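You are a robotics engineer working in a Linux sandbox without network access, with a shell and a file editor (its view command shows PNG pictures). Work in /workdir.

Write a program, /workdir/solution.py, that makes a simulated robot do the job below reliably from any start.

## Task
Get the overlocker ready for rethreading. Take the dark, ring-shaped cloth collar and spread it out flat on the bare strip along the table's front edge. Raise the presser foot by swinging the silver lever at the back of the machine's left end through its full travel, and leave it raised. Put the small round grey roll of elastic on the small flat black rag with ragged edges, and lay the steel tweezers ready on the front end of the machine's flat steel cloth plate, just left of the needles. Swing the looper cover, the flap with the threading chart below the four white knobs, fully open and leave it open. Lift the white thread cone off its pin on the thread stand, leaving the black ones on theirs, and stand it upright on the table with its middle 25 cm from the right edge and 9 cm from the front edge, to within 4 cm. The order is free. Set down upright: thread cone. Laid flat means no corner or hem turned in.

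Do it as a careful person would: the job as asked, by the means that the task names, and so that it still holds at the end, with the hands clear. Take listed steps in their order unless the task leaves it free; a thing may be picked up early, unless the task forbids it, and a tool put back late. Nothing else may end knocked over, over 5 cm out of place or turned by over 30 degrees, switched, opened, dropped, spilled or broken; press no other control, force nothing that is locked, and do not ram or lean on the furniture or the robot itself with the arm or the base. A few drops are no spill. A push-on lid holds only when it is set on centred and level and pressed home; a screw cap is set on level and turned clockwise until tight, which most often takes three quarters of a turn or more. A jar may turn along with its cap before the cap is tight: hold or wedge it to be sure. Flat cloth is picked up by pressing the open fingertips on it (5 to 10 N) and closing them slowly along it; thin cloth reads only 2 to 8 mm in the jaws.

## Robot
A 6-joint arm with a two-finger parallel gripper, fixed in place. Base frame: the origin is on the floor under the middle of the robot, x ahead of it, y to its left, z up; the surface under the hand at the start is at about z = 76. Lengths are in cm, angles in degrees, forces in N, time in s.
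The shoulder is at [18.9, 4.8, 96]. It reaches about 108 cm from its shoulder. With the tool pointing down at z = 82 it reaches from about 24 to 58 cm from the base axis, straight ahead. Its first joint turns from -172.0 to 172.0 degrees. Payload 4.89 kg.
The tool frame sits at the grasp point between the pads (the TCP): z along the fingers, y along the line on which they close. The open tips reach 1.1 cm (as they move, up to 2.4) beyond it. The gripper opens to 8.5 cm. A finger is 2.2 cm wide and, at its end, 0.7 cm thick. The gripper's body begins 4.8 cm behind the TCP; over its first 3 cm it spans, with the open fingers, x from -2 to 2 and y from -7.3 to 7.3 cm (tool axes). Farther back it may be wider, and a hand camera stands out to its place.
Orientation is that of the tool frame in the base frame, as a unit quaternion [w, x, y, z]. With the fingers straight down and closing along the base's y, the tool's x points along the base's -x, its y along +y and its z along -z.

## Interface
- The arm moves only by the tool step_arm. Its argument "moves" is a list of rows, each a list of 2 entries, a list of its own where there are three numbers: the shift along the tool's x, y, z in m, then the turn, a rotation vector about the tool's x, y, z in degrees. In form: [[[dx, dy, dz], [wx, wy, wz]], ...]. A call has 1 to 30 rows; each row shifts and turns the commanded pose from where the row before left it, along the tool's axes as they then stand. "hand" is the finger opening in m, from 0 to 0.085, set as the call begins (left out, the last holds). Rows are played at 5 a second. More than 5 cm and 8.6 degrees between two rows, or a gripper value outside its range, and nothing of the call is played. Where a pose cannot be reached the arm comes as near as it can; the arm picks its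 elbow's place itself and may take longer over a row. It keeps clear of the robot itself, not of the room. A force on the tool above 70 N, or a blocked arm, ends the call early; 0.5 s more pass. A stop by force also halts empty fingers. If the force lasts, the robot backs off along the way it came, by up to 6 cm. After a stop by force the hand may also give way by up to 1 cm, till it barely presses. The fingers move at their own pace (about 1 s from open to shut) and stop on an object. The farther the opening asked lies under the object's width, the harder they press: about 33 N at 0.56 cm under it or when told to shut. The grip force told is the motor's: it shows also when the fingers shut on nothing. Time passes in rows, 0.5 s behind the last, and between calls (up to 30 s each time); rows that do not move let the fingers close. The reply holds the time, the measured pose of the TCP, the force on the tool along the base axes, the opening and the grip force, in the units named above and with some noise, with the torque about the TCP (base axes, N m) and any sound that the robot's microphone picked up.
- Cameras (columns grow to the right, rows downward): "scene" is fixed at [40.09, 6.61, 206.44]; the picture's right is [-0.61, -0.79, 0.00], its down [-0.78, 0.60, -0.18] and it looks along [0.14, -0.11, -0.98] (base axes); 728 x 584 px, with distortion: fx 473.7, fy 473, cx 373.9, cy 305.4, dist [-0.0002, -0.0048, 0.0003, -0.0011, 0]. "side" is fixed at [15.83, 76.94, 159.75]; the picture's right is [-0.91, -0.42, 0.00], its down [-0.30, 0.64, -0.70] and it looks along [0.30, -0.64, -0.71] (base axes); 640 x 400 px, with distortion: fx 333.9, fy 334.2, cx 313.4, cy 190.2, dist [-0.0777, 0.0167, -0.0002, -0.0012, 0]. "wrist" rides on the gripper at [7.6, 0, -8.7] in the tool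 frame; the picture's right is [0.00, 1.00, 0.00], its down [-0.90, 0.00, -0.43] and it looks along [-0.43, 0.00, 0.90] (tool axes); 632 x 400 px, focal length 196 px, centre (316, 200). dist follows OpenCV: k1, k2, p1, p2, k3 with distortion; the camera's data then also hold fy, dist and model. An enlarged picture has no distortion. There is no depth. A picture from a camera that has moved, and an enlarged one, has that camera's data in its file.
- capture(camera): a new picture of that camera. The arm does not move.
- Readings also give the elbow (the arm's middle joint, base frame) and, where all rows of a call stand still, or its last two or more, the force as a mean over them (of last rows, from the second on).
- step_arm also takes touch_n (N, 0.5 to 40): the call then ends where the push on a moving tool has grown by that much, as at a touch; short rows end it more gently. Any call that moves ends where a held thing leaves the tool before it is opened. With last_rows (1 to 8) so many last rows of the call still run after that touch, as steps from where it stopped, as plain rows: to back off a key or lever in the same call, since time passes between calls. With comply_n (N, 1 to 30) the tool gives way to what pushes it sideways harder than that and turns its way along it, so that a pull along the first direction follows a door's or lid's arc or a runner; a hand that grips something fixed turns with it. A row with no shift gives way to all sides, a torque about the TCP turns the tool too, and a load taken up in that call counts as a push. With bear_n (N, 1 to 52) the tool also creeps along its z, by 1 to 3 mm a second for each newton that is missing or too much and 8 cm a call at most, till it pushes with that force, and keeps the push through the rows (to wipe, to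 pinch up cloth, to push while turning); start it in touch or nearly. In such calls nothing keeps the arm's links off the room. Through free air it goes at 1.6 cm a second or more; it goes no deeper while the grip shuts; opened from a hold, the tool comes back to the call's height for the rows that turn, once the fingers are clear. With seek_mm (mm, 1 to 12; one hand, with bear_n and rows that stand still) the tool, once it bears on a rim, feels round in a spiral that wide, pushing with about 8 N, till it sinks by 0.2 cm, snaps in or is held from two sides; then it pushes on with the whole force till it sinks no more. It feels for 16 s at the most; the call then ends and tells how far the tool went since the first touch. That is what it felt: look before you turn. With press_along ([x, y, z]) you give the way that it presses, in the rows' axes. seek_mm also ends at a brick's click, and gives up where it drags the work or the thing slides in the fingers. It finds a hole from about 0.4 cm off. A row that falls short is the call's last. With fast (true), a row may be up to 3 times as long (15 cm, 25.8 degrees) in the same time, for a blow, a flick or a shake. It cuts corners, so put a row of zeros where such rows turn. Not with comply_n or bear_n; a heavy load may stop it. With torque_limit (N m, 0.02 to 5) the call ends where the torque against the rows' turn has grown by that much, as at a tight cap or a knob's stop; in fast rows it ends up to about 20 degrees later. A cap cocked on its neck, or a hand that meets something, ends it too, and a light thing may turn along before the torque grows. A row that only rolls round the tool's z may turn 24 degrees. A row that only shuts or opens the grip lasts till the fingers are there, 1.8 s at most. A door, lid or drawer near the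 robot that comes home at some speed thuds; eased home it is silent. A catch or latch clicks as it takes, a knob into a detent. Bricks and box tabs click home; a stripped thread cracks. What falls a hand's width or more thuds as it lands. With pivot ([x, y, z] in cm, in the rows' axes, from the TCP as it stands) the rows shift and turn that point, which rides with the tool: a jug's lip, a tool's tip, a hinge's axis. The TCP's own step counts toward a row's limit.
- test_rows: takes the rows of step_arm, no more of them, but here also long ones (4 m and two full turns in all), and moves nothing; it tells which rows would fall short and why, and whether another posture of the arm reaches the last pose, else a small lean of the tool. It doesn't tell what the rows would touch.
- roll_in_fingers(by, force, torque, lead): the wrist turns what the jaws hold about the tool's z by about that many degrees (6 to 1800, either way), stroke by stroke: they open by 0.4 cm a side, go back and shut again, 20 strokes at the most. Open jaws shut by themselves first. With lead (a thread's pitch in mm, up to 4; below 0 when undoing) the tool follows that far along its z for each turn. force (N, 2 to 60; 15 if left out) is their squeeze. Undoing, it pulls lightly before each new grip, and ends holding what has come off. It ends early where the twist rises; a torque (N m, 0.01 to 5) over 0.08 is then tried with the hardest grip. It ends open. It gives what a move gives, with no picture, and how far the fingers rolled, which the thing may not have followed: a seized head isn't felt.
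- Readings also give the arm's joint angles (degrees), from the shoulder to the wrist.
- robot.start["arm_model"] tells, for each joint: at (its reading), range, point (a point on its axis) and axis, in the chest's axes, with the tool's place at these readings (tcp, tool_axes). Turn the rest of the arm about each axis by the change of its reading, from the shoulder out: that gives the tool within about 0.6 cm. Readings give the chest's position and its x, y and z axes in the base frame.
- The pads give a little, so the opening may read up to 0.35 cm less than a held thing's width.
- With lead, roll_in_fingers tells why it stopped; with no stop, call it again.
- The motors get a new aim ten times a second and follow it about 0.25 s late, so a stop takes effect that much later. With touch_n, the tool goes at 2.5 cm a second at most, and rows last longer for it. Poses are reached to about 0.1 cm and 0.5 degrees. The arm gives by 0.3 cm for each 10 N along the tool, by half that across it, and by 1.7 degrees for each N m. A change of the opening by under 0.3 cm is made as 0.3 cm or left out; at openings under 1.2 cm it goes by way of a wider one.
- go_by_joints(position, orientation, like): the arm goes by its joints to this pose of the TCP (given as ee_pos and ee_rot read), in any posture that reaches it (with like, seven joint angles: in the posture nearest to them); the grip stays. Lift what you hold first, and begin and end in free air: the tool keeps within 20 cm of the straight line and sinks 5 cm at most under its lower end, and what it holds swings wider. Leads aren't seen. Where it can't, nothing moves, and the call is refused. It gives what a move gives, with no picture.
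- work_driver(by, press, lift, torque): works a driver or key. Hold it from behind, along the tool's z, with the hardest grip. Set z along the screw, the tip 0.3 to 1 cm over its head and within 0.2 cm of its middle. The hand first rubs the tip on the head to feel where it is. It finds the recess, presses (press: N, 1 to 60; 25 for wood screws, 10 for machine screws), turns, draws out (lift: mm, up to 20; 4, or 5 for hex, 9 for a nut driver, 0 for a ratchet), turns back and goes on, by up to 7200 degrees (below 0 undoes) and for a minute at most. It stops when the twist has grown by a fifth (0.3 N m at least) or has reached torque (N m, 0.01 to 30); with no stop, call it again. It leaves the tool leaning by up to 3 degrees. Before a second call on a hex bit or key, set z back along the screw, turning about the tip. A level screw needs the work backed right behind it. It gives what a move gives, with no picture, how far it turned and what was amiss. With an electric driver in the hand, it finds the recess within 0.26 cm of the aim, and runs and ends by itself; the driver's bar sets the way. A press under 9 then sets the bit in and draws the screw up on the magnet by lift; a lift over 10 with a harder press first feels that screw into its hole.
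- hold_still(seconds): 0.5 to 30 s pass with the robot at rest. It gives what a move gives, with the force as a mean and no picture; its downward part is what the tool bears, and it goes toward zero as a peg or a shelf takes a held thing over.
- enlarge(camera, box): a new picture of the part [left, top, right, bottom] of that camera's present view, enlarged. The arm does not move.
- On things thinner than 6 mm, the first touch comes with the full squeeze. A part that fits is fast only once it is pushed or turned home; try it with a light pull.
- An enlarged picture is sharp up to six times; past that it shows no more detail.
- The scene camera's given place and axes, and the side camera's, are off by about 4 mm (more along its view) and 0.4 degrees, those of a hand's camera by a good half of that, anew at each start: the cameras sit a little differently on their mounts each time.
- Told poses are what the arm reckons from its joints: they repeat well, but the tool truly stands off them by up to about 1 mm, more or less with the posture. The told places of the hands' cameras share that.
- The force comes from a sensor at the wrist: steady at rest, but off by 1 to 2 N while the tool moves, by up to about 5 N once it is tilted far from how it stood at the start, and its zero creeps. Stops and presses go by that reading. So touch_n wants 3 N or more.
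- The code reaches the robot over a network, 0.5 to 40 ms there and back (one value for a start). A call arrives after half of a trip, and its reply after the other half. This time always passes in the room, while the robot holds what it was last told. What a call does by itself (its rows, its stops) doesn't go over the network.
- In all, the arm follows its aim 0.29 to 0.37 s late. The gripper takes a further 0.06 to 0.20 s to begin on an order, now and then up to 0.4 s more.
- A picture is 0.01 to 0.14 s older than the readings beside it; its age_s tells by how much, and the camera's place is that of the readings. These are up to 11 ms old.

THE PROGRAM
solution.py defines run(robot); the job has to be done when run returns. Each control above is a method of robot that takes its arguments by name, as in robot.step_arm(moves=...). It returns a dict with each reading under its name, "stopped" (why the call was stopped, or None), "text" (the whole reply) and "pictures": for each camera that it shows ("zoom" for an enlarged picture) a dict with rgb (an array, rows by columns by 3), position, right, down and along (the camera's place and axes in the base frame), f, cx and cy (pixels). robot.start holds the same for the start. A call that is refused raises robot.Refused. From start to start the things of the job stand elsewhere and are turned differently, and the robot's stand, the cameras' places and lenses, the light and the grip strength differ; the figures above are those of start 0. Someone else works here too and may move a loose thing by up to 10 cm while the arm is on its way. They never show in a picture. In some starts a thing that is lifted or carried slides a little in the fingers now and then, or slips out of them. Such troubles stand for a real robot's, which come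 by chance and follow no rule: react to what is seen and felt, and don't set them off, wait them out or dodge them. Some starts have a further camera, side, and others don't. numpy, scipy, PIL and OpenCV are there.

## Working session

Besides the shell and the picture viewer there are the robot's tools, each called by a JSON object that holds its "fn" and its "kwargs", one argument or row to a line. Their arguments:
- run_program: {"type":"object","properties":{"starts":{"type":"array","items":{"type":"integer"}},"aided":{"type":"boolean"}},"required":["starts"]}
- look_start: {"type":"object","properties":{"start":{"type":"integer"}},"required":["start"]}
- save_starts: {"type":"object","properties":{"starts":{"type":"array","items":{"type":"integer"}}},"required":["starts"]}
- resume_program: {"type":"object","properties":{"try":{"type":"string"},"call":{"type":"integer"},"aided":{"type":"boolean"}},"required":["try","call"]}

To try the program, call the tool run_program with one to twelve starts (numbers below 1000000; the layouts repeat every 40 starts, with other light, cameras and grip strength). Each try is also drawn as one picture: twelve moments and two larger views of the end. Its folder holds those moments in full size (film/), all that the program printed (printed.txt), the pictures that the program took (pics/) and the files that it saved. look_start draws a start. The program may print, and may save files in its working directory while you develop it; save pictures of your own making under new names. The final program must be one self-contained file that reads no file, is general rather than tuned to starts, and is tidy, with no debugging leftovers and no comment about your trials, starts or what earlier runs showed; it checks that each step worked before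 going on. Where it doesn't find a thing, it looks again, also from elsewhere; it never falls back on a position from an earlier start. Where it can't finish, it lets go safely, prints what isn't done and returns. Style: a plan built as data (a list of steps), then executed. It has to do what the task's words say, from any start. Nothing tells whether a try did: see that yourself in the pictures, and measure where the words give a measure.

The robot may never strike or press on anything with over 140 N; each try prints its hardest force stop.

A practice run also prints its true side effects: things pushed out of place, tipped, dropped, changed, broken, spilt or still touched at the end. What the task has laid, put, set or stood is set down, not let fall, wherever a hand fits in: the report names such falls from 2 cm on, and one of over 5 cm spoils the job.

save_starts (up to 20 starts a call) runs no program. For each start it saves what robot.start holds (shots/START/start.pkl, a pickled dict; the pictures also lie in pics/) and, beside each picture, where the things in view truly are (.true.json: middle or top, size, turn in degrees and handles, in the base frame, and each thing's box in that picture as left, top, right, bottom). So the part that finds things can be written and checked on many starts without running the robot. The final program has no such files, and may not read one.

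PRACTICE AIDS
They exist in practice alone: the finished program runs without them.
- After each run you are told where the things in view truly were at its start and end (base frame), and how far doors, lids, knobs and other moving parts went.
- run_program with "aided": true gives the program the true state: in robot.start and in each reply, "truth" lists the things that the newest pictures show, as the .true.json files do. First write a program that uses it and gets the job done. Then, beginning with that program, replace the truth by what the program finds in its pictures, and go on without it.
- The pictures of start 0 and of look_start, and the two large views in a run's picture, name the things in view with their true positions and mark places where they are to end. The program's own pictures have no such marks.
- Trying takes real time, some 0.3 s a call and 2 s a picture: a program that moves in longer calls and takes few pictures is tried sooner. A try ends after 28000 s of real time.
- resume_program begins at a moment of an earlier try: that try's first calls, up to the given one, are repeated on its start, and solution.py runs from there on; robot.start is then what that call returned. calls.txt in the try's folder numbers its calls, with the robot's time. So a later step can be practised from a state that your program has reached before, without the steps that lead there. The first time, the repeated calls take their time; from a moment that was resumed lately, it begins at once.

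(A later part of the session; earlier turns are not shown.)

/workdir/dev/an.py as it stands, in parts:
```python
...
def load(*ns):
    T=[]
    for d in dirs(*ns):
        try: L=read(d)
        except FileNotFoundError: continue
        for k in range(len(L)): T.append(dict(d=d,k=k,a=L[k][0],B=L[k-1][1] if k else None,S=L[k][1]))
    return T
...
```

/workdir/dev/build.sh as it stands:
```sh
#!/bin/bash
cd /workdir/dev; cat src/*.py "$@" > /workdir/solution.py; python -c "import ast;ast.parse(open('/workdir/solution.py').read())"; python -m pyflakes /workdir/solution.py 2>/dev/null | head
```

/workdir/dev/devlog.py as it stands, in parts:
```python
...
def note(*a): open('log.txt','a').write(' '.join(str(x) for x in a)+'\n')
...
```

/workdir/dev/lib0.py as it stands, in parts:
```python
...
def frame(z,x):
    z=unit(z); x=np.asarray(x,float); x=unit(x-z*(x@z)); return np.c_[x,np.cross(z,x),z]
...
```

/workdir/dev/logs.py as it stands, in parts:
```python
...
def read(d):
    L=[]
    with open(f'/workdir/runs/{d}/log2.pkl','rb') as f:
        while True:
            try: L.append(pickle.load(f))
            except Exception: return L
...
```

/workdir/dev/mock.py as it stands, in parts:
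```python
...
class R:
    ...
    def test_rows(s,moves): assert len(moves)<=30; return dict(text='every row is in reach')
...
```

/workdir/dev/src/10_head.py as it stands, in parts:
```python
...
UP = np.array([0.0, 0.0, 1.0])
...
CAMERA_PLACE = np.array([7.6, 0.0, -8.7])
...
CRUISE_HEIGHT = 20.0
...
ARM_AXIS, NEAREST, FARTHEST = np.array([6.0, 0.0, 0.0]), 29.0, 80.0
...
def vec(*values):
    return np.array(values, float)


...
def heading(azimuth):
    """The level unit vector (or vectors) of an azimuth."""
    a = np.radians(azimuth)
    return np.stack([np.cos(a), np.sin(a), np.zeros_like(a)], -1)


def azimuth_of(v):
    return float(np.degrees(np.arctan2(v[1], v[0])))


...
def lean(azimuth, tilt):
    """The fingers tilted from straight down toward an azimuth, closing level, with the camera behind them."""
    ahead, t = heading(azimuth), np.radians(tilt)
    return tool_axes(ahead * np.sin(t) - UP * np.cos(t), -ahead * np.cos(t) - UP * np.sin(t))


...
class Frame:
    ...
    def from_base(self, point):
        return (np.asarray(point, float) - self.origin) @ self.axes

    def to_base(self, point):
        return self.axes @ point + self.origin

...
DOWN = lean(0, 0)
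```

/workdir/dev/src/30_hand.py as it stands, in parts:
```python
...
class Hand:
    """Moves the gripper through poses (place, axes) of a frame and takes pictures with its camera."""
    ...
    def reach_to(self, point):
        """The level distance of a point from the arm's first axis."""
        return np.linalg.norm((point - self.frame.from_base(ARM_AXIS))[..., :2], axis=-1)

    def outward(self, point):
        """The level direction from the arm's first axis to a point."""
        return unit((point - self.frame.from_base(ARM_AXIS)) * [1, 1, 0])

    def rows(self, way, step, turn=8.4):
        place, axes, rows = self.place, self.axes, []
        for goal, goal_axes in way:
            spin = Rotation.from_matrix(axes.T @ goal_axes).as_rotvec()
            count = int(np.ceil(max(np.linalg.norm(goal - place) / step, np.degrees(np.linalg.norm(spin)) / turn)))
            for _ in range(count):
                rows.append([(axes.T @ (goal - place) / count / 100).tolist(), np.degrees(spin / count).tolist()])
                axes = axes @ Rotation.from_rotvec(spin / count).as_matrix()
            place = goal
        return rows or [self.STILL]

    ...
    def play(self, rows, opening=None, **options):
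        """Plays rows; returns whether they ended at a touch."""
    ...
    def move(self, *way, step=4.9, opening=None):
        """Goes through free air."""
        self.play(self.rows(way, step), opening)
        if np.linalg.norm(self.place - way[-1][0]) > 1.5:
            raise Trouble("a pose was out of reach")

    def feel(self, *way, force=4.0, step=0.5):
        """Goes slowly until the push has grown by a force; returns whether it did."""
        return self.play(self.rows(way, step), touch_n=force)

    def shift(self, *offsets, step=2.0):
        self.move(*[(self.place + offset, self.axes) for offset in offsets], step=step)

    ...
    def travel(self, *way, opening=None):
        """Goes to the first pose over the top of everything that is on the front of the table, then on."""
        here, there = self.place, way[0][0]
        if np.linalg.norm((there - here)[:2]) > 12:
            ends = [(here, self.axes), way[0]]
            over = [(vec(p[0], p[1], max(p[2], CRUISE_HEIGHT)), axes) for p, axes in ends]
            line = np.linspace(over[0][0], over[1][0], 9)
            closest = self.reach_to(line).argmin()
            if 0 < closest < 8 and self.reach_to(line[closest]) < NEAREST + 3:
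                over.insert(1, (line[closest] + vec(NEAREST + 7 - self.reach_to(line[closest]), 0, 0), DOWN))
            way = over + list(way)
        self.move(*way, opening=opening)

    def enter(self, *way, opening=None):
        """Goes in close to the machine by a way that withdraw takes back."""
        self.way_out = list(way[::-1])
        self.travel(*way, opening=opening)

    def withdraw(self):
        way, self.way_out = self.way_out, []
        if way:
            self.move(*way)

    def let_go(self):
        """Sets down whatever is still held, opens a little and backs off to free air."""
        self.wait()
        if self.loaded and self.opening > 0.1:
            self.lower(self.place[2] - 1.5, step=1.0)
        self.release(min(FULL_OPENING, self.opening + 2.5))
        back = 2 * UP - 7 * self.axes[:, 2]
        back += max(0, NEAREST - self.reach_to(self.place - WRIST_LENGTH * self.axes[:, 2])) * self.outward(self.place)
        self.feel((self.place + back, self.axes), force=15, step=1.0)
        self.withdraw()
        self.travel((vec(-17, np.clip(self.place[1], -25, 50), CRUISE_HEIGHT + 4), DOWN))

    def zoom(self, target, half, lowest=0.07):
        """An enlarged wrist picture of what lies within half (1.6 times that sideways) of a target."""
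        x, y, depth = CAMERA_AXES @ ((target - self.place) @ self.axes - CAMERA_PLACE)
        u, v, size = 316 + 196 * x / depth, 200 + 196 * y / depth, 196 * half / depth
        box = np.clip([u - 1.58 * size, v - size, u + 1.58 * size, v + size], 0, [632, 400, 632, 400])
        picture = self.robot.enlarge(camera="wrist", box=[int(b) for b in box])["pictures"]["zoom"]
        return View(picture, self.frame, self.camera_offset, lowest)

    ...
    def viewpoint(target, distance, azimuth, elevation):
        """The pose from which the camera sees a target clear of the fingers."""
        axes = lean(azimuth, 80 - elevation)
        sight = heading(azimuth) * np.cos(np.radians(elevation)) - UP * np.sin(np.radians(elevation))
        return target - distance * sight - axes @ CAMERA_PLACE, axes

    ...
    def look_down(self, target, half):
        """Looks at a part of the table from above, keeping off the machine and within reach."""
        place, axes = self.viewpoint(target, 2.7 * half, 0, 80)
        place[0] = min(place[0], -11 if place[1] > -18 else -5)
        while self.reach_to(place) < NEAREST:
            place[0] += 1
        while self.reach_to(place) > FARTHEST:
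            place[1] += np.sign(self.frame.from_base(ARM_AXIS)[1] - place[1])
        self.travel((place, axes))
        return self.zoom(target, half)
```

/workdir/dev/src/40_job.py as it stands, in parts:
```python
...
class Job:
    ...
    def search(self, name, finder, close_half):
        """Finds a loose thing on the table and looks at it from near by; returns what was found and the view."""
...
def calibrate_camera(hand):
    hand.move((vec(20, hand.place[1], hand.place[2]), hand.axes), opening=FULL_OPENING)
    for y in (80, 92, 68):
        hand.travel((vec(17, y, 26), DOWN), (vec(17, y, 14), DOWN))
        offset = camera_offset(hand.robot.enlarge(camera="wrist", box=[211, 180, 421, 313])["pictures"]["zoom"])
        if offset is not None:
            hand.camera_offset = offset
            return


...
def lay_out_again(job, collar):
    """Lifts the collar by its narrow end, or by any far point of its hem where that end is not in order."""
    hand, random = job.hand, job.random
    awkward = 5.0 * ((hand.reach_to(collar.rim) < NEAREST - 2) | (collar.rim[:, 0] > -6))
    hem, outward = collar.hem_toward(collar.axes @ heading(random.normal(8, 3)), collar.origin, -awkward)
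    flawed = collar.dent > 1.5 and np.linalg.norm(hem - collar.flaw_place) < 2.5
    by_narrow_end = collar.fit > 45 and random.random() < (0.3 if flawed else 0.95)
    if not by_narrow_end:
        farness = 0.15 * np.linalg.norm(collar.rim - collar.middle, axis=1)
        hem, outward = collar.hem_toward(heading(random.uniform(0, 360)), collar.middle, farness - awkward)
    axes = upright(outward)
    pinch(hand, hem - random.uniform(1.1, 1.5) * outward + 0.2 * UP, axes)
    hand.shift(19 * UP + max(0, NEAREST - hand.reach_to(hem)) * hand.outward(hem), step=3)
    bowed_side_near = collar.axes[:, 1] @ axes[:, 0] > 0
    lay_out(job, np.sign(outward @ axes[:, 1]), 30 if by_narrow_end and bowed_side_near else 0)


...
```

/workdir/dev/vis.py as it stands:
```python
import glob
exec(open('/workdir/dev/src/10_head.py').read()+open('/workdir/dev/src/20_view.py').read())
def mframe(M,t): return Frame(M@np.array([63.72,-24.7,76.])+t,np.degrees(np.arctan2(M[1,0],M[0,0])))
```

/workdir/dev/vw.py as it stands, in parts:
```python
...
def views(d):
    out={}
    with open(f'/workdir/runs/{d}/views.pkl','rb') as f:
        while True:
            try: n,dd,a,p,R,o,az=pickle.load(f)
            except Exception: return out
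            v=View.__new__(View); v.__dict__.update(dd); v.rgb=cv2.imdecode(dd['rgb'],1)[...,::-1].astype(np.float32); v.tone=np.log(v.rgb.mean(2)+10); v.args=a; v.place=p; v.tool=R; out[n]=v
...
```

```bash
cd /workdir; sed -n 32,90p runs/034_start43/log.txt | cut -c1-130; cat dev/vw.py | head -50; python - <<'E'
import pickle,cv2,numpy as np
f=open('/workdir/runs/034_start44/views.pkl','rb'); V={}
while True:
    try: n,d,*r=pickle.load(f); V[n]=d
    except EOFError: break
ims=[cv2.resize(cv2.imdecode(V[n]['rgb'],1),(632,400)) for n in (4,5)]
cv2.imwrite('/workdir/dev/m.png',np.hstack(ims))
E
```

```text
STEP spread the collar flat on the front strip
      play 11 None  [-17.87  19.11  21.97] F [0.6, 0.1, 1.1] op 5.56 t 35.9 
      play 5 None  [-0.94 18.03 19.59] F [-1.4, 2.9, 1.8] op 5.56 t 37.5 
    find_draped_band #8 [-1.3 18.5  6.6]
      play 2 2.4  [-1.93 18.5  10.97] F [-1.1, 2.3, 2.9] op 2.36 t 38.6 
      play 10 None {'touch_n': 4.0} [-1.86 18.44  9.32] F [-0.7, 2.8, 3.6] op 2.36 t 40.8 stopped in row 8: the force on the tool 
      play 3 None {'bear_n': 6} [-1.86 18.43  9.28] F [-0.7, 2.6, 6.9] op 2.36 t 42.0 
      play 4 0.0 {'bear_n': 6} [-1.92 18.45  9.31] F [-0.4, 3.0, 4.9] op 0.24 t 48.2 
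      play 11 None  [-6.79 21.41 22.3 ] F [-0.3, 3.0, 0.8] op 0.24 t 51.1 
      play 14 None  [-25.61  69.37  18.42] F [-0.3, -0.4, -0.3] op 0.24 t 54.5 
      play 16 None  [-26.22  41.39   3.47] F [-0.3, 1.0, 1.2] op 0.24 t 58.5 
      play 7 None {'touch_n': 4.0} [-26.19  41.41   2.88] F [1.0, 0.9, 2.1] op 0.24 t 59.9 stopped in row 5: the force on the tool
      play 3 2.4 {'bear_n': 4} [-26.25  41.48   2.66] F [-0.3, -0.2, 1.5] op 2.45 t 61.5 
      play 2 None  [-26.23  41.43   6.64] F [-0.3, 0.3, 1.0] op 2.45 t 62.6 
      play 5 None  [-26.69  46.53  21.78] F [-0.4, 0.5, 0.4] op 2.45 t 64.2 
      play 2 None  [-26.68  46.52  21.78] F [-0.4, 0.6, 0.2] op 2.45 t 65.2 
      play 3 4.95  [-26.68  46.52  21.78] F [-0.2, 0.7, 0.4] op 4.96 t 66.9 
      play 9 None {'touch_n': 15} [-26.68  46.52  21.78] F [-0.4, 0.8, 0.3] op 4.96 t 67.7 
      play 3 None  [-16.93  46.54  23.92] F [-0.3, 1.1, -0.1] op 4.96 t 68.9 
STEP spread the collar flat on the front strip
      play 3 None  [-25.66  47.68  25.66] F [0.8, 0.6, 0.7] op 4.96 t 70.2 
    find_collar #9 area 119.1 spread 144.5 fit 65 dent 2.11 kink 0.098 U 5.50 mid [-26.93  48.19   0.  ] cut False
      play 10 0  [-30.22  47.46   4.22] F [-0.5, 1.4, 0.9] op 0.0 t 73.3 
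      play 10 None {'touch_n': 4.0} [-30.24  47.44   2.86] F [-0.3, 0.8, 3.2] op 0.0 t 75.3 stopped in row 7: the force on the too
      play 4 None {'bear_n': 3} [-34.51  48.94   2.84] F [0.7, 1.0, 3.2] op 0.0 t 76.7 
      play 2 None  [-34.51  48.93   6.81] F [0.4, 0.9, -0.2] op 0.0 t 77.8 
    smooth_out #9 None
      play 9 None  [-27.72  48.48  21.1 ] F [0.2, 0.6, 0.6] op 0.0 t 79.8 
      play 2 None  [-27.74  48.44  21.07] F [0.0, 0.6, 0.6] op 0.0 t 80.8 
      play 3 2.5  [-27.73  48.44  21.07] F [0.0, 0.6, 0.8] op 2.48 t 82.7 
      play 9 None {'touch_n': 15} [-27.74  48.44  21.07] F [0.0, 0.7, 0.9] op 2.48 t 83.5 
      play 3 None  [-17.    48.38  23.98] F [-1.6, 0.3, 0.9] op 2.48 t 84.8 
STEP spread the collar flat on the front strip
      play 2 None  [-25.44  48.23  25.85] F [-0.5, 0.1, 0.6] op 2.48 t 85.9 
    find_collar #10 area 117.8 spread 141.5 fit 62 dent 2.31 kink 0.130 U 6.07 mid [-31.14  49.97   0.  ] cut False
      play 8 0  [-34.33  45.32   4.23] F [0.3, -0.2, 0.1] op 0.0 t 88.6 
      play 10 None {'touch_n': 4.0} [-34.27  45.37   2.65] F [-0.3, -0.1, 3.3] op 0.0 t 90.7 stopped in row 8: the force on the to
      play 4 None {'bear_n': 3} [-37.54  42.7    2.63] F [-1.1, 0.4, 3.7] op 0.0 t 92.1 
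      play 2 None  [-37.61  42.68   6.58] F [-0.6, 0.5, -0.4] op 0.0 t 93.2 
    smooth_out #10 None
      play 7 None  [-36.12  44.07  10.24] F [-0.1, -0.2, 0.3] op 0.0 t 94.2 
      play 2 None  [-36.11  44.06  10.24] F [-0.1, -0.2, 0.2] op 0.0 t 95.2 
      play 3 2.5  [-36.11  44.06  10.24] F [-0.2, -0.6, 0.3] op 2.48 t 96.9 
      play 9 None {'touch_n': 15} [-36.11  44.06  10.24] F [0.1, -0.4, -0.1] op 2.48 t 97.7 
      play 8 None  [-36.11  44.06  10.24] F [0.0, -0.4, 0.0] op 2.48 t 98.5 
STEP spread the collar flat on the front strip
      play 5 None  [-36.11  44.06  10.24] F [0.0, -0.4, 0.1] op 2.48 t 99.4 
      play 2 None  [-36.11  44.06  10.24] F [0.0, -0.3, 0.2] op 2.48 t 100.4 
      play 3 4.98  [-36.11  44.06  10.24] F [0.1, -0.2, 0.3] op 5.0 t 102.2 
      play 9 None {'touch_n': 15} [-36.11  44.06  10.24] F [-0.1, -0.5, 0.1] op 5.0 t 103.1 
      play 8 None  [-36.11  44.06  10.24] F [-0.2, -0.4, -0.1] op 5.0 t 103.9 
STEP spread the collar flat on the front strip
      play 5 None  [-36.11  44.06  10.24] F [-0.1, -0.4, 0.1] op 5.0 t 104.8 
      play 2 None  [-36.11  44.06  10.24] F [-0.1, -0.3, 0.2] op 5.0 t 105.8 
      play 3 7.5  [-36.11  44.06  10.24] F [-0.2, -0.5, 0.0] op 7.48 t 107.4 
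      play 9 None {'touch_n': 15} [-36.11  44.06  10.24] F [-0.1, -0.3, 0.1] op 7.48 t 108.3 
      play 8 None  [-36.11  44.06  10.24] F [-0.1, -0.3, 0.1] op 7.48 t 109.1 
STEP spread the collar flat on the front strip
      play 5 None  [-36.11  44.06  10.24] F [-0.1, -0.6, 0.0] op 7.48 t 109.9 
from vis import *
import pickle
from logs import sheet,dirs
def views(d):
    out={}
    with open(f'/workdir/runs/{d}/views.pkl','rb') as f:
        while True:
            try: n,dd,a,p,R,o,az=pickle.load(f)
            except Exception: return out
            v=View.__new__(View); v.__dict__.update(dd); v.rgb=cv2.imdecode(dd['rgb'],1)[...,::-1].astype(np.float32); v.tone=np.log(v.rgb.mean(2)+10); v.args=a; v.place=p; v.tool=R; out[n]=v
def top(v,c,half,z=0.4,size=200,gamma=0.55,txt=''):
    P=grid(c,half,half,2*half/(size-1),z); im=np.dstack([np.nan_to_num(v.sample(P,v.rgb[...,k])) for k in (2,1,0)]); im=(255*(im/255)**gamma).astype(np.uint8).copy()
    cv2.putText(im,txt,(2,12),0,0.4,(200,0,0),1); return im
def pic(v,w=470,txt=''):
    im=v.rgb[...,::-1].astype(np.uint8); h=int(w*400/632); s=min(w/im.shape[1],h/im.shape[0]); im=cv2.resize(im,None,fx=s,fy=s,interpolation=cv2.INTER_AREA); o=np.zeros((h,w,3),np.uint8); o[:im.shape[0],:im.shape[1]]=im[:h,:w]
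    cv2.putText(o,txt,(2,12),0,0.45,(0,0,255),1); return o
def logged(d,name):
    return [(int(l.split('#')[1].split()[0]),l.split(None,2)[2].strip()) for l in open(f'/workdir/runs/{d}/log.txt') if l.strip().startswith(name+' #')]
```

View /workdir/dev/m.png

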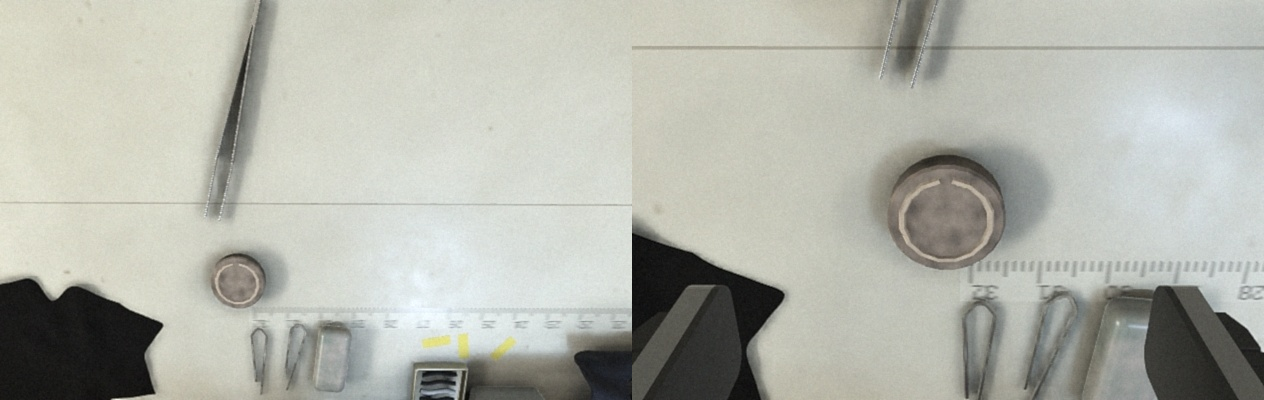

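```bash
cd /workdir/dev; cat > h8.py <<'E'

import re
def run(robot):
    hand=Hand(robot); J=vec(6,0,0)
    note({k:v for k,v in robot.start.items() if k in('arm_model',)})
    def rows_for(way):
        place,axes,rows=hand.place,hand.axes,[]
        for goal,ga in way:
            spin=Rotation.from_matrix(axes.T@ga).as_rotvec()
            rows.append([(axes.T@(goal-place)/100).tolist(),np.degrees(spin).tolist()]); place,axes=goal,ga
        return rows
    for yaw in (0,45):
      for az in range(-90,111,10):
        if yaw==45 and az%20: continue
        out=[]
        for z in (3,12,20,28,36,44):
            ax=lean(yaw,0); ds=np.arange(52,17,-1.5)
            way=[(J+52*heading(a)+z*UP,ax) for a in np.linspace(-50,az,5)]+[(J+d*heading(az)+z*UP,ax) for d in ds]
            t=robot.test_rows(moves=rows_for(way))['text']
            m=re.search(r'\(row (\d+): ([^;]*);',t)
            out.append('%s:%s'%(z,'ok' if not m else '%.1f%s'%(ds[int(m.group(1))-6] if int(m.group(1))>5 else -1,'B' if 'body' in m.group(2) else '['+m.group(2)[:28]+']')))
        note(yaw,az,' '.join(out))
E
./build.sh devlog.py h8.py
```

```text
(no output)
```

{"fn": "run_program", "kwargs": {
  "starts": [0],
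  "aided": true
}}

```text
start 0: the program ran to its end; ended at 4 s after 186 calls; force stops 0; side effects: none; picture: runs/035_start0/film.png
truly, at the start (base frame, cm): collar middle [63.3, -1.9, 80.2], its own corners [[61.8, 0.7, 76.1], [60.1, -6.4, 77.1], [66.8, -6.6, 82.6], [68.8, 2.4, 76.3]], 67% lying open; sewing table front top [35.5, -9.0, 76.0], turned -90.0 degrees; foot lifter lever middle [83.0, -5.2, 95.0], turned to -0.0 degrees (shut 0.0, open 40.0); elastic roll middle [51.1, -24.2, 76.6], turned 83.0 degrees; rag middle [60.2, -47.3, 76.2], its own corners [[58.2, -38.6, 76.1], [55.3, -53.9, 76.2], [65.9, -54.8, 76.1], [64.4, -40.1, 76.1]], 100% lying open; tweezers middle [42.6, -24.4, 76.4], turned -69.0 degrees; cloth plate top [66.0, -7.0, 82.5], turned -90.0 degrees; looper cover middle [66.7, -23.4, 84.5], turned to -0.0 degrees (shut 0.0, open 80.0); part-used thread cone middle [78.2, -57.4, 98.4], turned -30.0 degrees; lamp head middle [65.2, -12.2, 108.6], turned to 0.0 degrees (shut -50.0, open 50.0); machine thread middle [70.8, -38.5, 106.5]; lower looper tension knob middle [65.8, -29.5, 93.7], turned to 0.0 degrees (shut -120.0, open 120.0); upper looper tension knob middle [65.8, -26.3, 93.7], turned to 0.0 degrees (shut -120.0, open 120.0); right needle tension knob middle [65.8, -23.1, 93.7], turned to 0.0 degrees (shut -120.0, open 120.0); tweezers arm middle [41.9, -24.4, 76.4], turned to -0.0 degrees (shut 0.0, open 4.0); left needle tension knob middle [65.8, -19.9, 93.7], turned to 0.0 degrees (shut -120.0, open 120.0)
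truly, at the end (base frame, cm): collar middle [63.3, -1.9, 80.2], its own corners [[61.8, 0.7, 76.1], [60.1, -6.4, 77.1], [66.8, -6.6, 82.6], [68.8, 2.4, 76.3]], 67% lying open; sewing table front top [35.5, -9.0, 76.0], turned -90.0 degrees; foot lifter lever middle [83.0, -5.2, 95.0], turned to -0.0 degrees (shut 0.0, open 40.0); elastic roll middle [51.1, -24.2, 76.6], turned 83.0 degrees; rag middle [60.2, -47.3, 76.2], its own corners [[58.2, -38.6, 76.1], [55.3, -53.9, 76.2], [65.9, -54.8, 76.1], [64.4, -40.1, 76.1]], 100% lying open; tweezers middle [42.6, -24.4, 76.4], turned -69.0 degrees; cloth plate top [66.0, -7.0, 82.5], turned -90.0 degrees; looper cover middle [66.7, -23.4, 84.5], turned to -0.0 degrees (shut 0.0, open 80.0); part-used thread cone middle [78.2, -57.4, 98.4], turned -30.0 degrees; lamp head middle [65.2, -12.2, 108.6], turned to 0.0 degrees (shut -50.0, open 50.0); machine thread middle [70.8, -38.5, 106.5]; lower looper tension knob middle [65.8, -29.5, 93.7], turned to 0.0 degrees (shut -120.0, open 120.0); upper looper tension knob middle [65.8, -26.3, 93.7], turned to 0.0 degrees (shut -120.0, open 120.0); right needle tension knob middle [65.8, -23.1, 93.7], turned to 0.0 degrees (shut -120.0, open 120.0); tweezers arm middle [41.9, -24.4, 76.4], turned to -0.0 degrees (shut 0.0, open 4.0); left needle tension knob middle [65.8, -19.9, 93.7], turned to 0.0 degrees (shut -120.0, open 120.0)
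truly, parts that move: foot lifter lever turns from 0 (shut) to 40 (open) degrees: -0 at the start, -0 to -0 on the way, -0 at the end; looper cover turns from 0 (shut) to 80 (open) degrees: -0 at the start, -0 to -0 on the way, -0 at the end; lamp head turns from -50 (shut) to 50 (open) degrees: 0 at the start, 0 to 0 on the way, 0 at the end; lower looper tension knob turns from -120 (shut) to 120 (open) degrees: 0 at the start, 0 to 0 on the way, 0 at the end; upper looper tension knob turns from -120 (shut) to 120 (open) degrees: 0 at the start, 0 to 0 on the way, 0 at the end; right needle tension knob turns from -120 (shut) to 120 (open) degrees: 0 at the start, 0 to 0 on the way, 0 at the end; tweezers arm turns from 0 (shut) to 4 (open) degrees: -0 at the start, -0 to -0 on the way, -0 at the end; left needle tension knob turns from -120 (shut) to 120 (open) degrees: 0 at the start, 0 to 0 on the way, 0 at the end
```

```bash
cd /workdir; cat runs/035*/log.txt | cut -c1-900
```

```text
{'arm_model': {'at': [-69.64, -14.98, 0.0, 98.48, 83.59, 89.9, -69.69], 'range': [[-170.0, 170.0], [-95.0, 112.0], [0.0, 0.0], [2.0, 164.0], [-66.0, 273.0], [-170.0, 170.0], [-175.0, 175.0]], 'point': [[6.0, 0.0, 0.0], [18.94, 4.8, 0.0], [18.94, 4.8, 0.0], [2.84, 10.54, 41.06], [16.39, -25.98, 45.49], [28.29, -21.56, 45.49], [31.79, -30.94, 35.5]], 'axis': [[0.0, 0.0, 1.0], [0.9375, 0.3479, 0.0], [0.0, 0.0, 0.0], [0.9375, 0.3479, 0.0], [-0.9375, -0.3479, 0.0], [-0.3479, 0.9375, -0.0014], [0.0022, -0.0007, -1.0]], 'slides': [False, False, False, False, False, False, False], 'tcp': [31.82, -30.95, 21.3], 'tool_axes': [[-1.0, -0.0008, -0.0022], [-0.0008, 1.0, -0.0007], [0.0022, -0.0007, -1.0]]}}
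0 -90 3:40.0B 12:40.0B 20:41.5B 28:41.5B 36:41.5B 44:47.5B
0 -80 3:26.5B 12:19.0B 20:19.0B 28:ok 36:ok 44:37.0B
0 -70 3:28.0B 12:19.0B 20:19.0B 28:ok 36:ok 44:ok
0 -60 3:25.0B 12:20.5B 20:19.0B 28:ok 36:ok 44:ok
0 -50 3:25.0B 12:20.5B 20:19.0B 28:ok 36:ok 44:ok
0 -40 3:25.0B 12:20.5B 20:19.0B 28:ok 36:ok 44:ok
0 -30 3:25.0B 12:20.5B 20:19.0B 28:ok 36:ok 44:ok
0 -20 3:25.0B 12:19.0B 20:19.0B 28:ok 36:ok 44:ok
0 -10 3:26.5B 12:19.0B 20:19.0B 28:ok 36:ok 44:ok
0 0 3:25.0B 12:19.0B 20:17.5B 28:ok 36:ok 44:ok
0 10 3:26.5B 12:20.5B 20:17.5B 28:ok 36:ok 44:ok
0 20 3:25.0B 12:20.5B 20:ok 28:ok 36:ok 44:ok
0 30 3:25.0B 12:22.0B 20:ok 28:ok 36:ok 44:ok
0 40 3:25.0B 12:22.0B 20:ok 28:ok 36:ok 44:ok
0 50 3:25.0B 12:22.0B 20:ok 28:ok 36:ok 44:ok
0 60 3:26.5B 12:20.5B 20:32.5B 28:35.5B 36:37.0B 44:35.5B
0 70 3:25.0B 12:29.5B 20:34.0B 28:37.0B 36:38.5B 44:38.5B
0 80 3:26.5B 12:31.0B 20:35.5B 28:38.5B 36:38.5B 44:38.5B
0 90 3:25.0B 12:31.0B 20:35.5B 28:37.0B 36:38.5B 44:37.0B
0 100 3:26.5B 12:31.0B 20:37.0B 28:40.0B 36:41.5B 44:40.0B
0 110 3:25.0B 12:32.5B 20:38.5B 28:41.5B 36:43.0B 44:43.0B
45 -80 3:25.0B 12:19.0B 20:ok 28:ok 36:ok 44:37.0B
45 -60 3:28.0B 12:19.0B 20:ok 28:ok 36:ok 44:ok
45 -40 3:25.0B 12:19.0B 20:17.5B 28:ok 36:ok 44:ok
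45 -20 3:25.0B 12:20.5B 20:19.0B 28:ok 36:ok 44:ok
45 0 3:25.0B 12:20.5B 20:19.0B 28:ok 36:ok 44:ok
45 20 3:25.0B 12:19.0B 20:19.0B 28:ok 36:ok 44:ok
45 40 3:25.0B 12:19.0B 20:17.5B 28:ok 36:ok 44:ok
45 60 3:26.5B 12:20.5B 20:32.5B 28:35.5B 36:37.0B 44:35.5B
45 80 3:25.0B 12:31.0B 20:35.5B 28:38.5B 36:38.5B 44:38.5B
45 100 3:25.0B 12:31.0B 20:37.0B 28:40.0B 36:41.5B 44:40.0B
```

```bash
cd /workdir/dev; python - <<'E'
def sub(f,a,b):
    s=open(f).read(); assert s.count(a)==1,(f,a,s.count(a)); open(f,'w').write(s.replace(a,b))
def between(f,a,b,new):
    s=open(f).read(); i=s.index(a); j=s.index(b,i) if b else len(s); open(f,'w').write(s[:i]+new+s[j:])
f='src/30_hand.py'
sub(f,'''    def rows(self, way, step, turn=8.4):
''','''    def clear_of_body(self, point):
        """A point, moved outward as far as the downward hand must stay from the robot.

        To the left and high up that is farther, as the elbow then leans back toward the robot's body.
        """
        left = np.interp(azimuth_of(self.frame.to_base(point) - ARM_AXIS), [35, 50], [0, 1])
        nearest = NEAREST + left * np.interp(point[2], [7, 12, 20, 28], [0, 3.5, 8, 11.5])
        return point + max(0, nearest - self.reach_to(point)) * self.outward(point)

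    def round_body(self, way):
        """A way whose long legs are bent outward where they would pass too near to the robot."""
        bent = []
        for (place, axes), (goal, goal_axes) in zip([(self.place, self.axes), *way], way):
            spin = Rotation.from_matrix(axes.T @ goal_axes).as_rotvec()
            for share in np.linspace(0, 1, int(np.linalg.norm(goal - place) / 4.5) + 1)[1:-1]:
                point = place + share * (goal - place)
                if np.linalg.norm(self.clear_of_body(point) - point) > 0.7:
                    bent.append((self.clear_of_body(point), axes @ Rotation.from_rotvec(share * spin).as_matrix()))
            bent.append((goal, goal_axes))
        return bent

    def rows(self, way, step, turn=8.4):
''')
sub(f,"        self.play(self.rows(way, step), opening)\n        if np","        self.play(self.rows(self.round_body(way), step), opening)\n        if np")
between(f,"        here, there = self.place, way[0][0]\n","    def enter",'''        if np.linalg.norm((way[0][0] - self.place)[:2]) > 12:
            ends = [(self.place, self.axes), way[0]]
            way = [(self.clear_of_body(np.maximum(p, [-np.inf, -np.inf, CRUISE_HEIGHT])), a) for p, a in ends] + [*way]
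        self.move(*way, opening=opening)

''')
between(f,"        back = 2 * UP - 7 * self.axes[:, 2]\n","        self.withdraw()\n        self.travel",'''        back = self.place + 2 * UP - 7 * self.axes[:, 2]
        out = self.clear_of_body(back) - back
        self.feel((self.place + out + 2 * UP, self.axes), (back + out, self.axes), force=15, step=1.0)
''')
between(f,"        place, axes = self.viewpoint(target, 2.7 * half, 0, 80)\n",None,'''        place, axes = self.viewpoint(target, 2.7 * half, 0, 80)
        place[0] = min(place[0], -11 if place[1] > -18 else -5)
        place = self.clear_of_body(place)
        while self.reach_to(place) > FARTHEST:
            place[1] += np.sign(self.frame.from_base(ARM_AXIS)[1] - place[1])
        eye = place + axes @ CAMERA_PLACE
        axes = lean(0, max(0, np.degrees(np.arctan2(target[0] - eye[0], eye[2])) - 10))
        self.travel((eye - axes @ CAMERA_PLACE, axes))
        return self.zoom(target, half)
''')
f='src/40_job.py'
sub(f,"hand.travel((vec(17, y, 26), DOWN), (vec(17, y, 14), DOWN))","hand.travel(*[(hand.clear_of_body(vec(17, y, z)), DOWN) for z in (26, 14)])")
sub(f,"    hand.shift(19 * UP + max(0, NEAREST - hand.reach_to(hem)) * hand.outward(hem), step=3)\n","    hand.move((hand.clear_of_body(hand.place + 19 * UP), axes), step=3)\n")
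E
grep -n "def azimuth_of" -A2 src/10_head.py; ./build.sh devlog.py; cat mock.py | head -60; for s in 3 4 35 12; do python mock.py $s | tail -2; done
```

```text
68:def azimuth_of(v):
69-    return float(np.degrees(np.arctan2(v[1], v[0])))
70-
import sys,os,pickle,traceback,numpy as np,cv2
from scipy.spatial.transform import Rotation as Rot
os.chdir('/tmp'); 
G={}; exec(''.join(open(f'/workdir/dev/src/{f}').read() for f in sorted(os.listdir('/workdir/dev/src'))+['../'+x for x in sys.argv[3:]]),G)
TR=[]
class Refused(Exception): pass
class R:
    Refused=Refused
    def __init__(s):
        s.start=pickle.load(open('/workdir/shots/0/start.pkl','rb')); s.p=np.array(s.start['ee_pos']); w,x,y,z=s.start['ee_rot']; s.R=Rot.from_quat([x,y,z,w]); s.op=8.5; s.n=0
    def step_arm(s,moves,hand=None,touch_n=None,bear_n=None,press_along=None,fast=False):
        assert 1<=len(moves)<=30; s.n+=1
        for d,w in moves:
            assert np.linalg.norm(d)<=(0.15 if fast else 0.05) and np.linalg.norm(w)<=8.6,(d,w); s.p=s.p+s.R.apply(d)*100; s.R=s.R*Rot.from_rotvec(np.radians(w)); TR.append((s.p.copy(),s.R.as_matrix(),s.op,[f.name for f in traceback.extract_stack() if f.filename=='<string>']))
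        st=None; fr=[f.name for f in traceback.extract_stack()]; line=[f.line for f in traceback.extract_stack() if f.filename=='<string>']
        if hand is not None:
            assert 0<=hand<=0.085; s.op=hand*100
            if 'grip' in fr: s.op=3.9 if 'put_roll_on_rag' in fr or 'grip_cone' in fr else 3.4 if 'open_cover' in fr else 0.4
        if touch_n and ('lower' in fr or 'raise_presser_foot' in fr or 'open_cover' in fr): st='as was asked'
        x,y,z,w=s.R.as_quat(); return dict(ee_pos=s.p.tolist(),ee_rot=[w,x,y,z],opening=s.op,force=[0,0,0],moment=[0,0,0],stopped=st,clock=0,text='',grasp_force=0)
    def test_rows(s,moves): assert len(moves)<=30; return dict(text='every row is in reach')
    def capture(s,camera): return dict(pictures=s.start['pictures'])
    def enlarge(s,camera,box):
        assert 0<=box[0]<box[2]<=632 and 0<=box[1]<box[3]<=400,box
        k=632/(box[2]-box[0]); A=s.R.apply(G['CAMERA_AXES'])
        return dict(pictures=dict(zoom=dict(rgb=np.random.randint(150,200,(400,632,3),np.uint8),position=s.p+s.R.apply(G['CAMERA_PLACE']),right=A[0],down=A[1],along=A[2],f=196*k,cx=(316-box[0])*k,cy=(200-box[1])*k)))
v=G['vec']; rng=np.random.default_rng(int(sys.argv[1]) if len(sys.argv)>1 else 0); P=float(sys.argv[2]) if len(sys.argv)>2 else 0
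def patch(n,f):
    o=G[n]
    def g(*a,**k): o(*a,**k); return None if rng.random()<P else f(*a,**k)
    G[n]=g
def knobs(view):
    d=np.array([[0,y,17.65] for y in (-4.8,-1.6,1.6,4.8)])+[41.7,45.3,0]-view.eye; return [G['unit'](x) for x in d]
patch('find_knobs',knobs); patch('find_rag',lambda *a:v(-3.5,-22.6,0)); patch('find_roll',lambda vw,c,h,floor=0:v(-3.5,-22.6,.2) if floor else v(-15,0,0))
patch('find_tweezers',lambda vw,c,h,floor=0,az=0:(G['PLATE_MIDDLE'] if floor else v(-20,0,0),G['heading'](rng.uniform(0,360))))
patch('find_draped_band',lambda vw:v(-1.3,18.4,6.6)); patch('find_cone',lambda vs,c,h,z:v(14.5,-32.7,16) if len(vs)>1 else c+v(rng.uniform(0,3),0,0))
def collar(vw,c,h,t):
    pts=G['grid'](t.to_base(G['COLLAR_GOAL']),13,13,.1,.4); m=np.zeros(pts.shape[:2],np.uint8); cv2.ellipse(m,(130,130),(int(rng.uniform(60,95)),65),0,0,360,1,-1)
    if rng.random()<.7: cv2.ellipse(m,(140,130),(40,25),0,0,360,0,-1)
    if rng.random()<.2:
        m[:]=0; A=G['turn_about'](G['UP'],rng.uniform(0,360))[:2,:2]; cv2.fillPoly(m,[np.round((p@A.T*10.15+130)[:,::-1]).astype(np.int32) for p in (G['smoothed'](G['resampled'](G['COLLAR_HEM'],.2),3),G['COLLAR_HOLE'])],1)
    return G['Collar'](m>0,pts),False
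patch('find_collar',collar)
pr=print
def show(*a):
    pr(*a); e=sys.exc_info()[1]
    if e is not None and not isinstance(e,G['Trouble']): traceback.print_exc()
G['print']=show
r=R(); G['run'](r); print('calls',r.n)

pickle.dump(TR,open('/tmp/traj.pkl','wb'))
Not done: raise the presser foot; open the looper cover
calls 237
Not done: raise the presser foot; open the looper cover
calls 320
Not done: raise the presser foot; open the looper cover
calls 255
Not done: raise the presser foot; open the looper cover
calls 213
```

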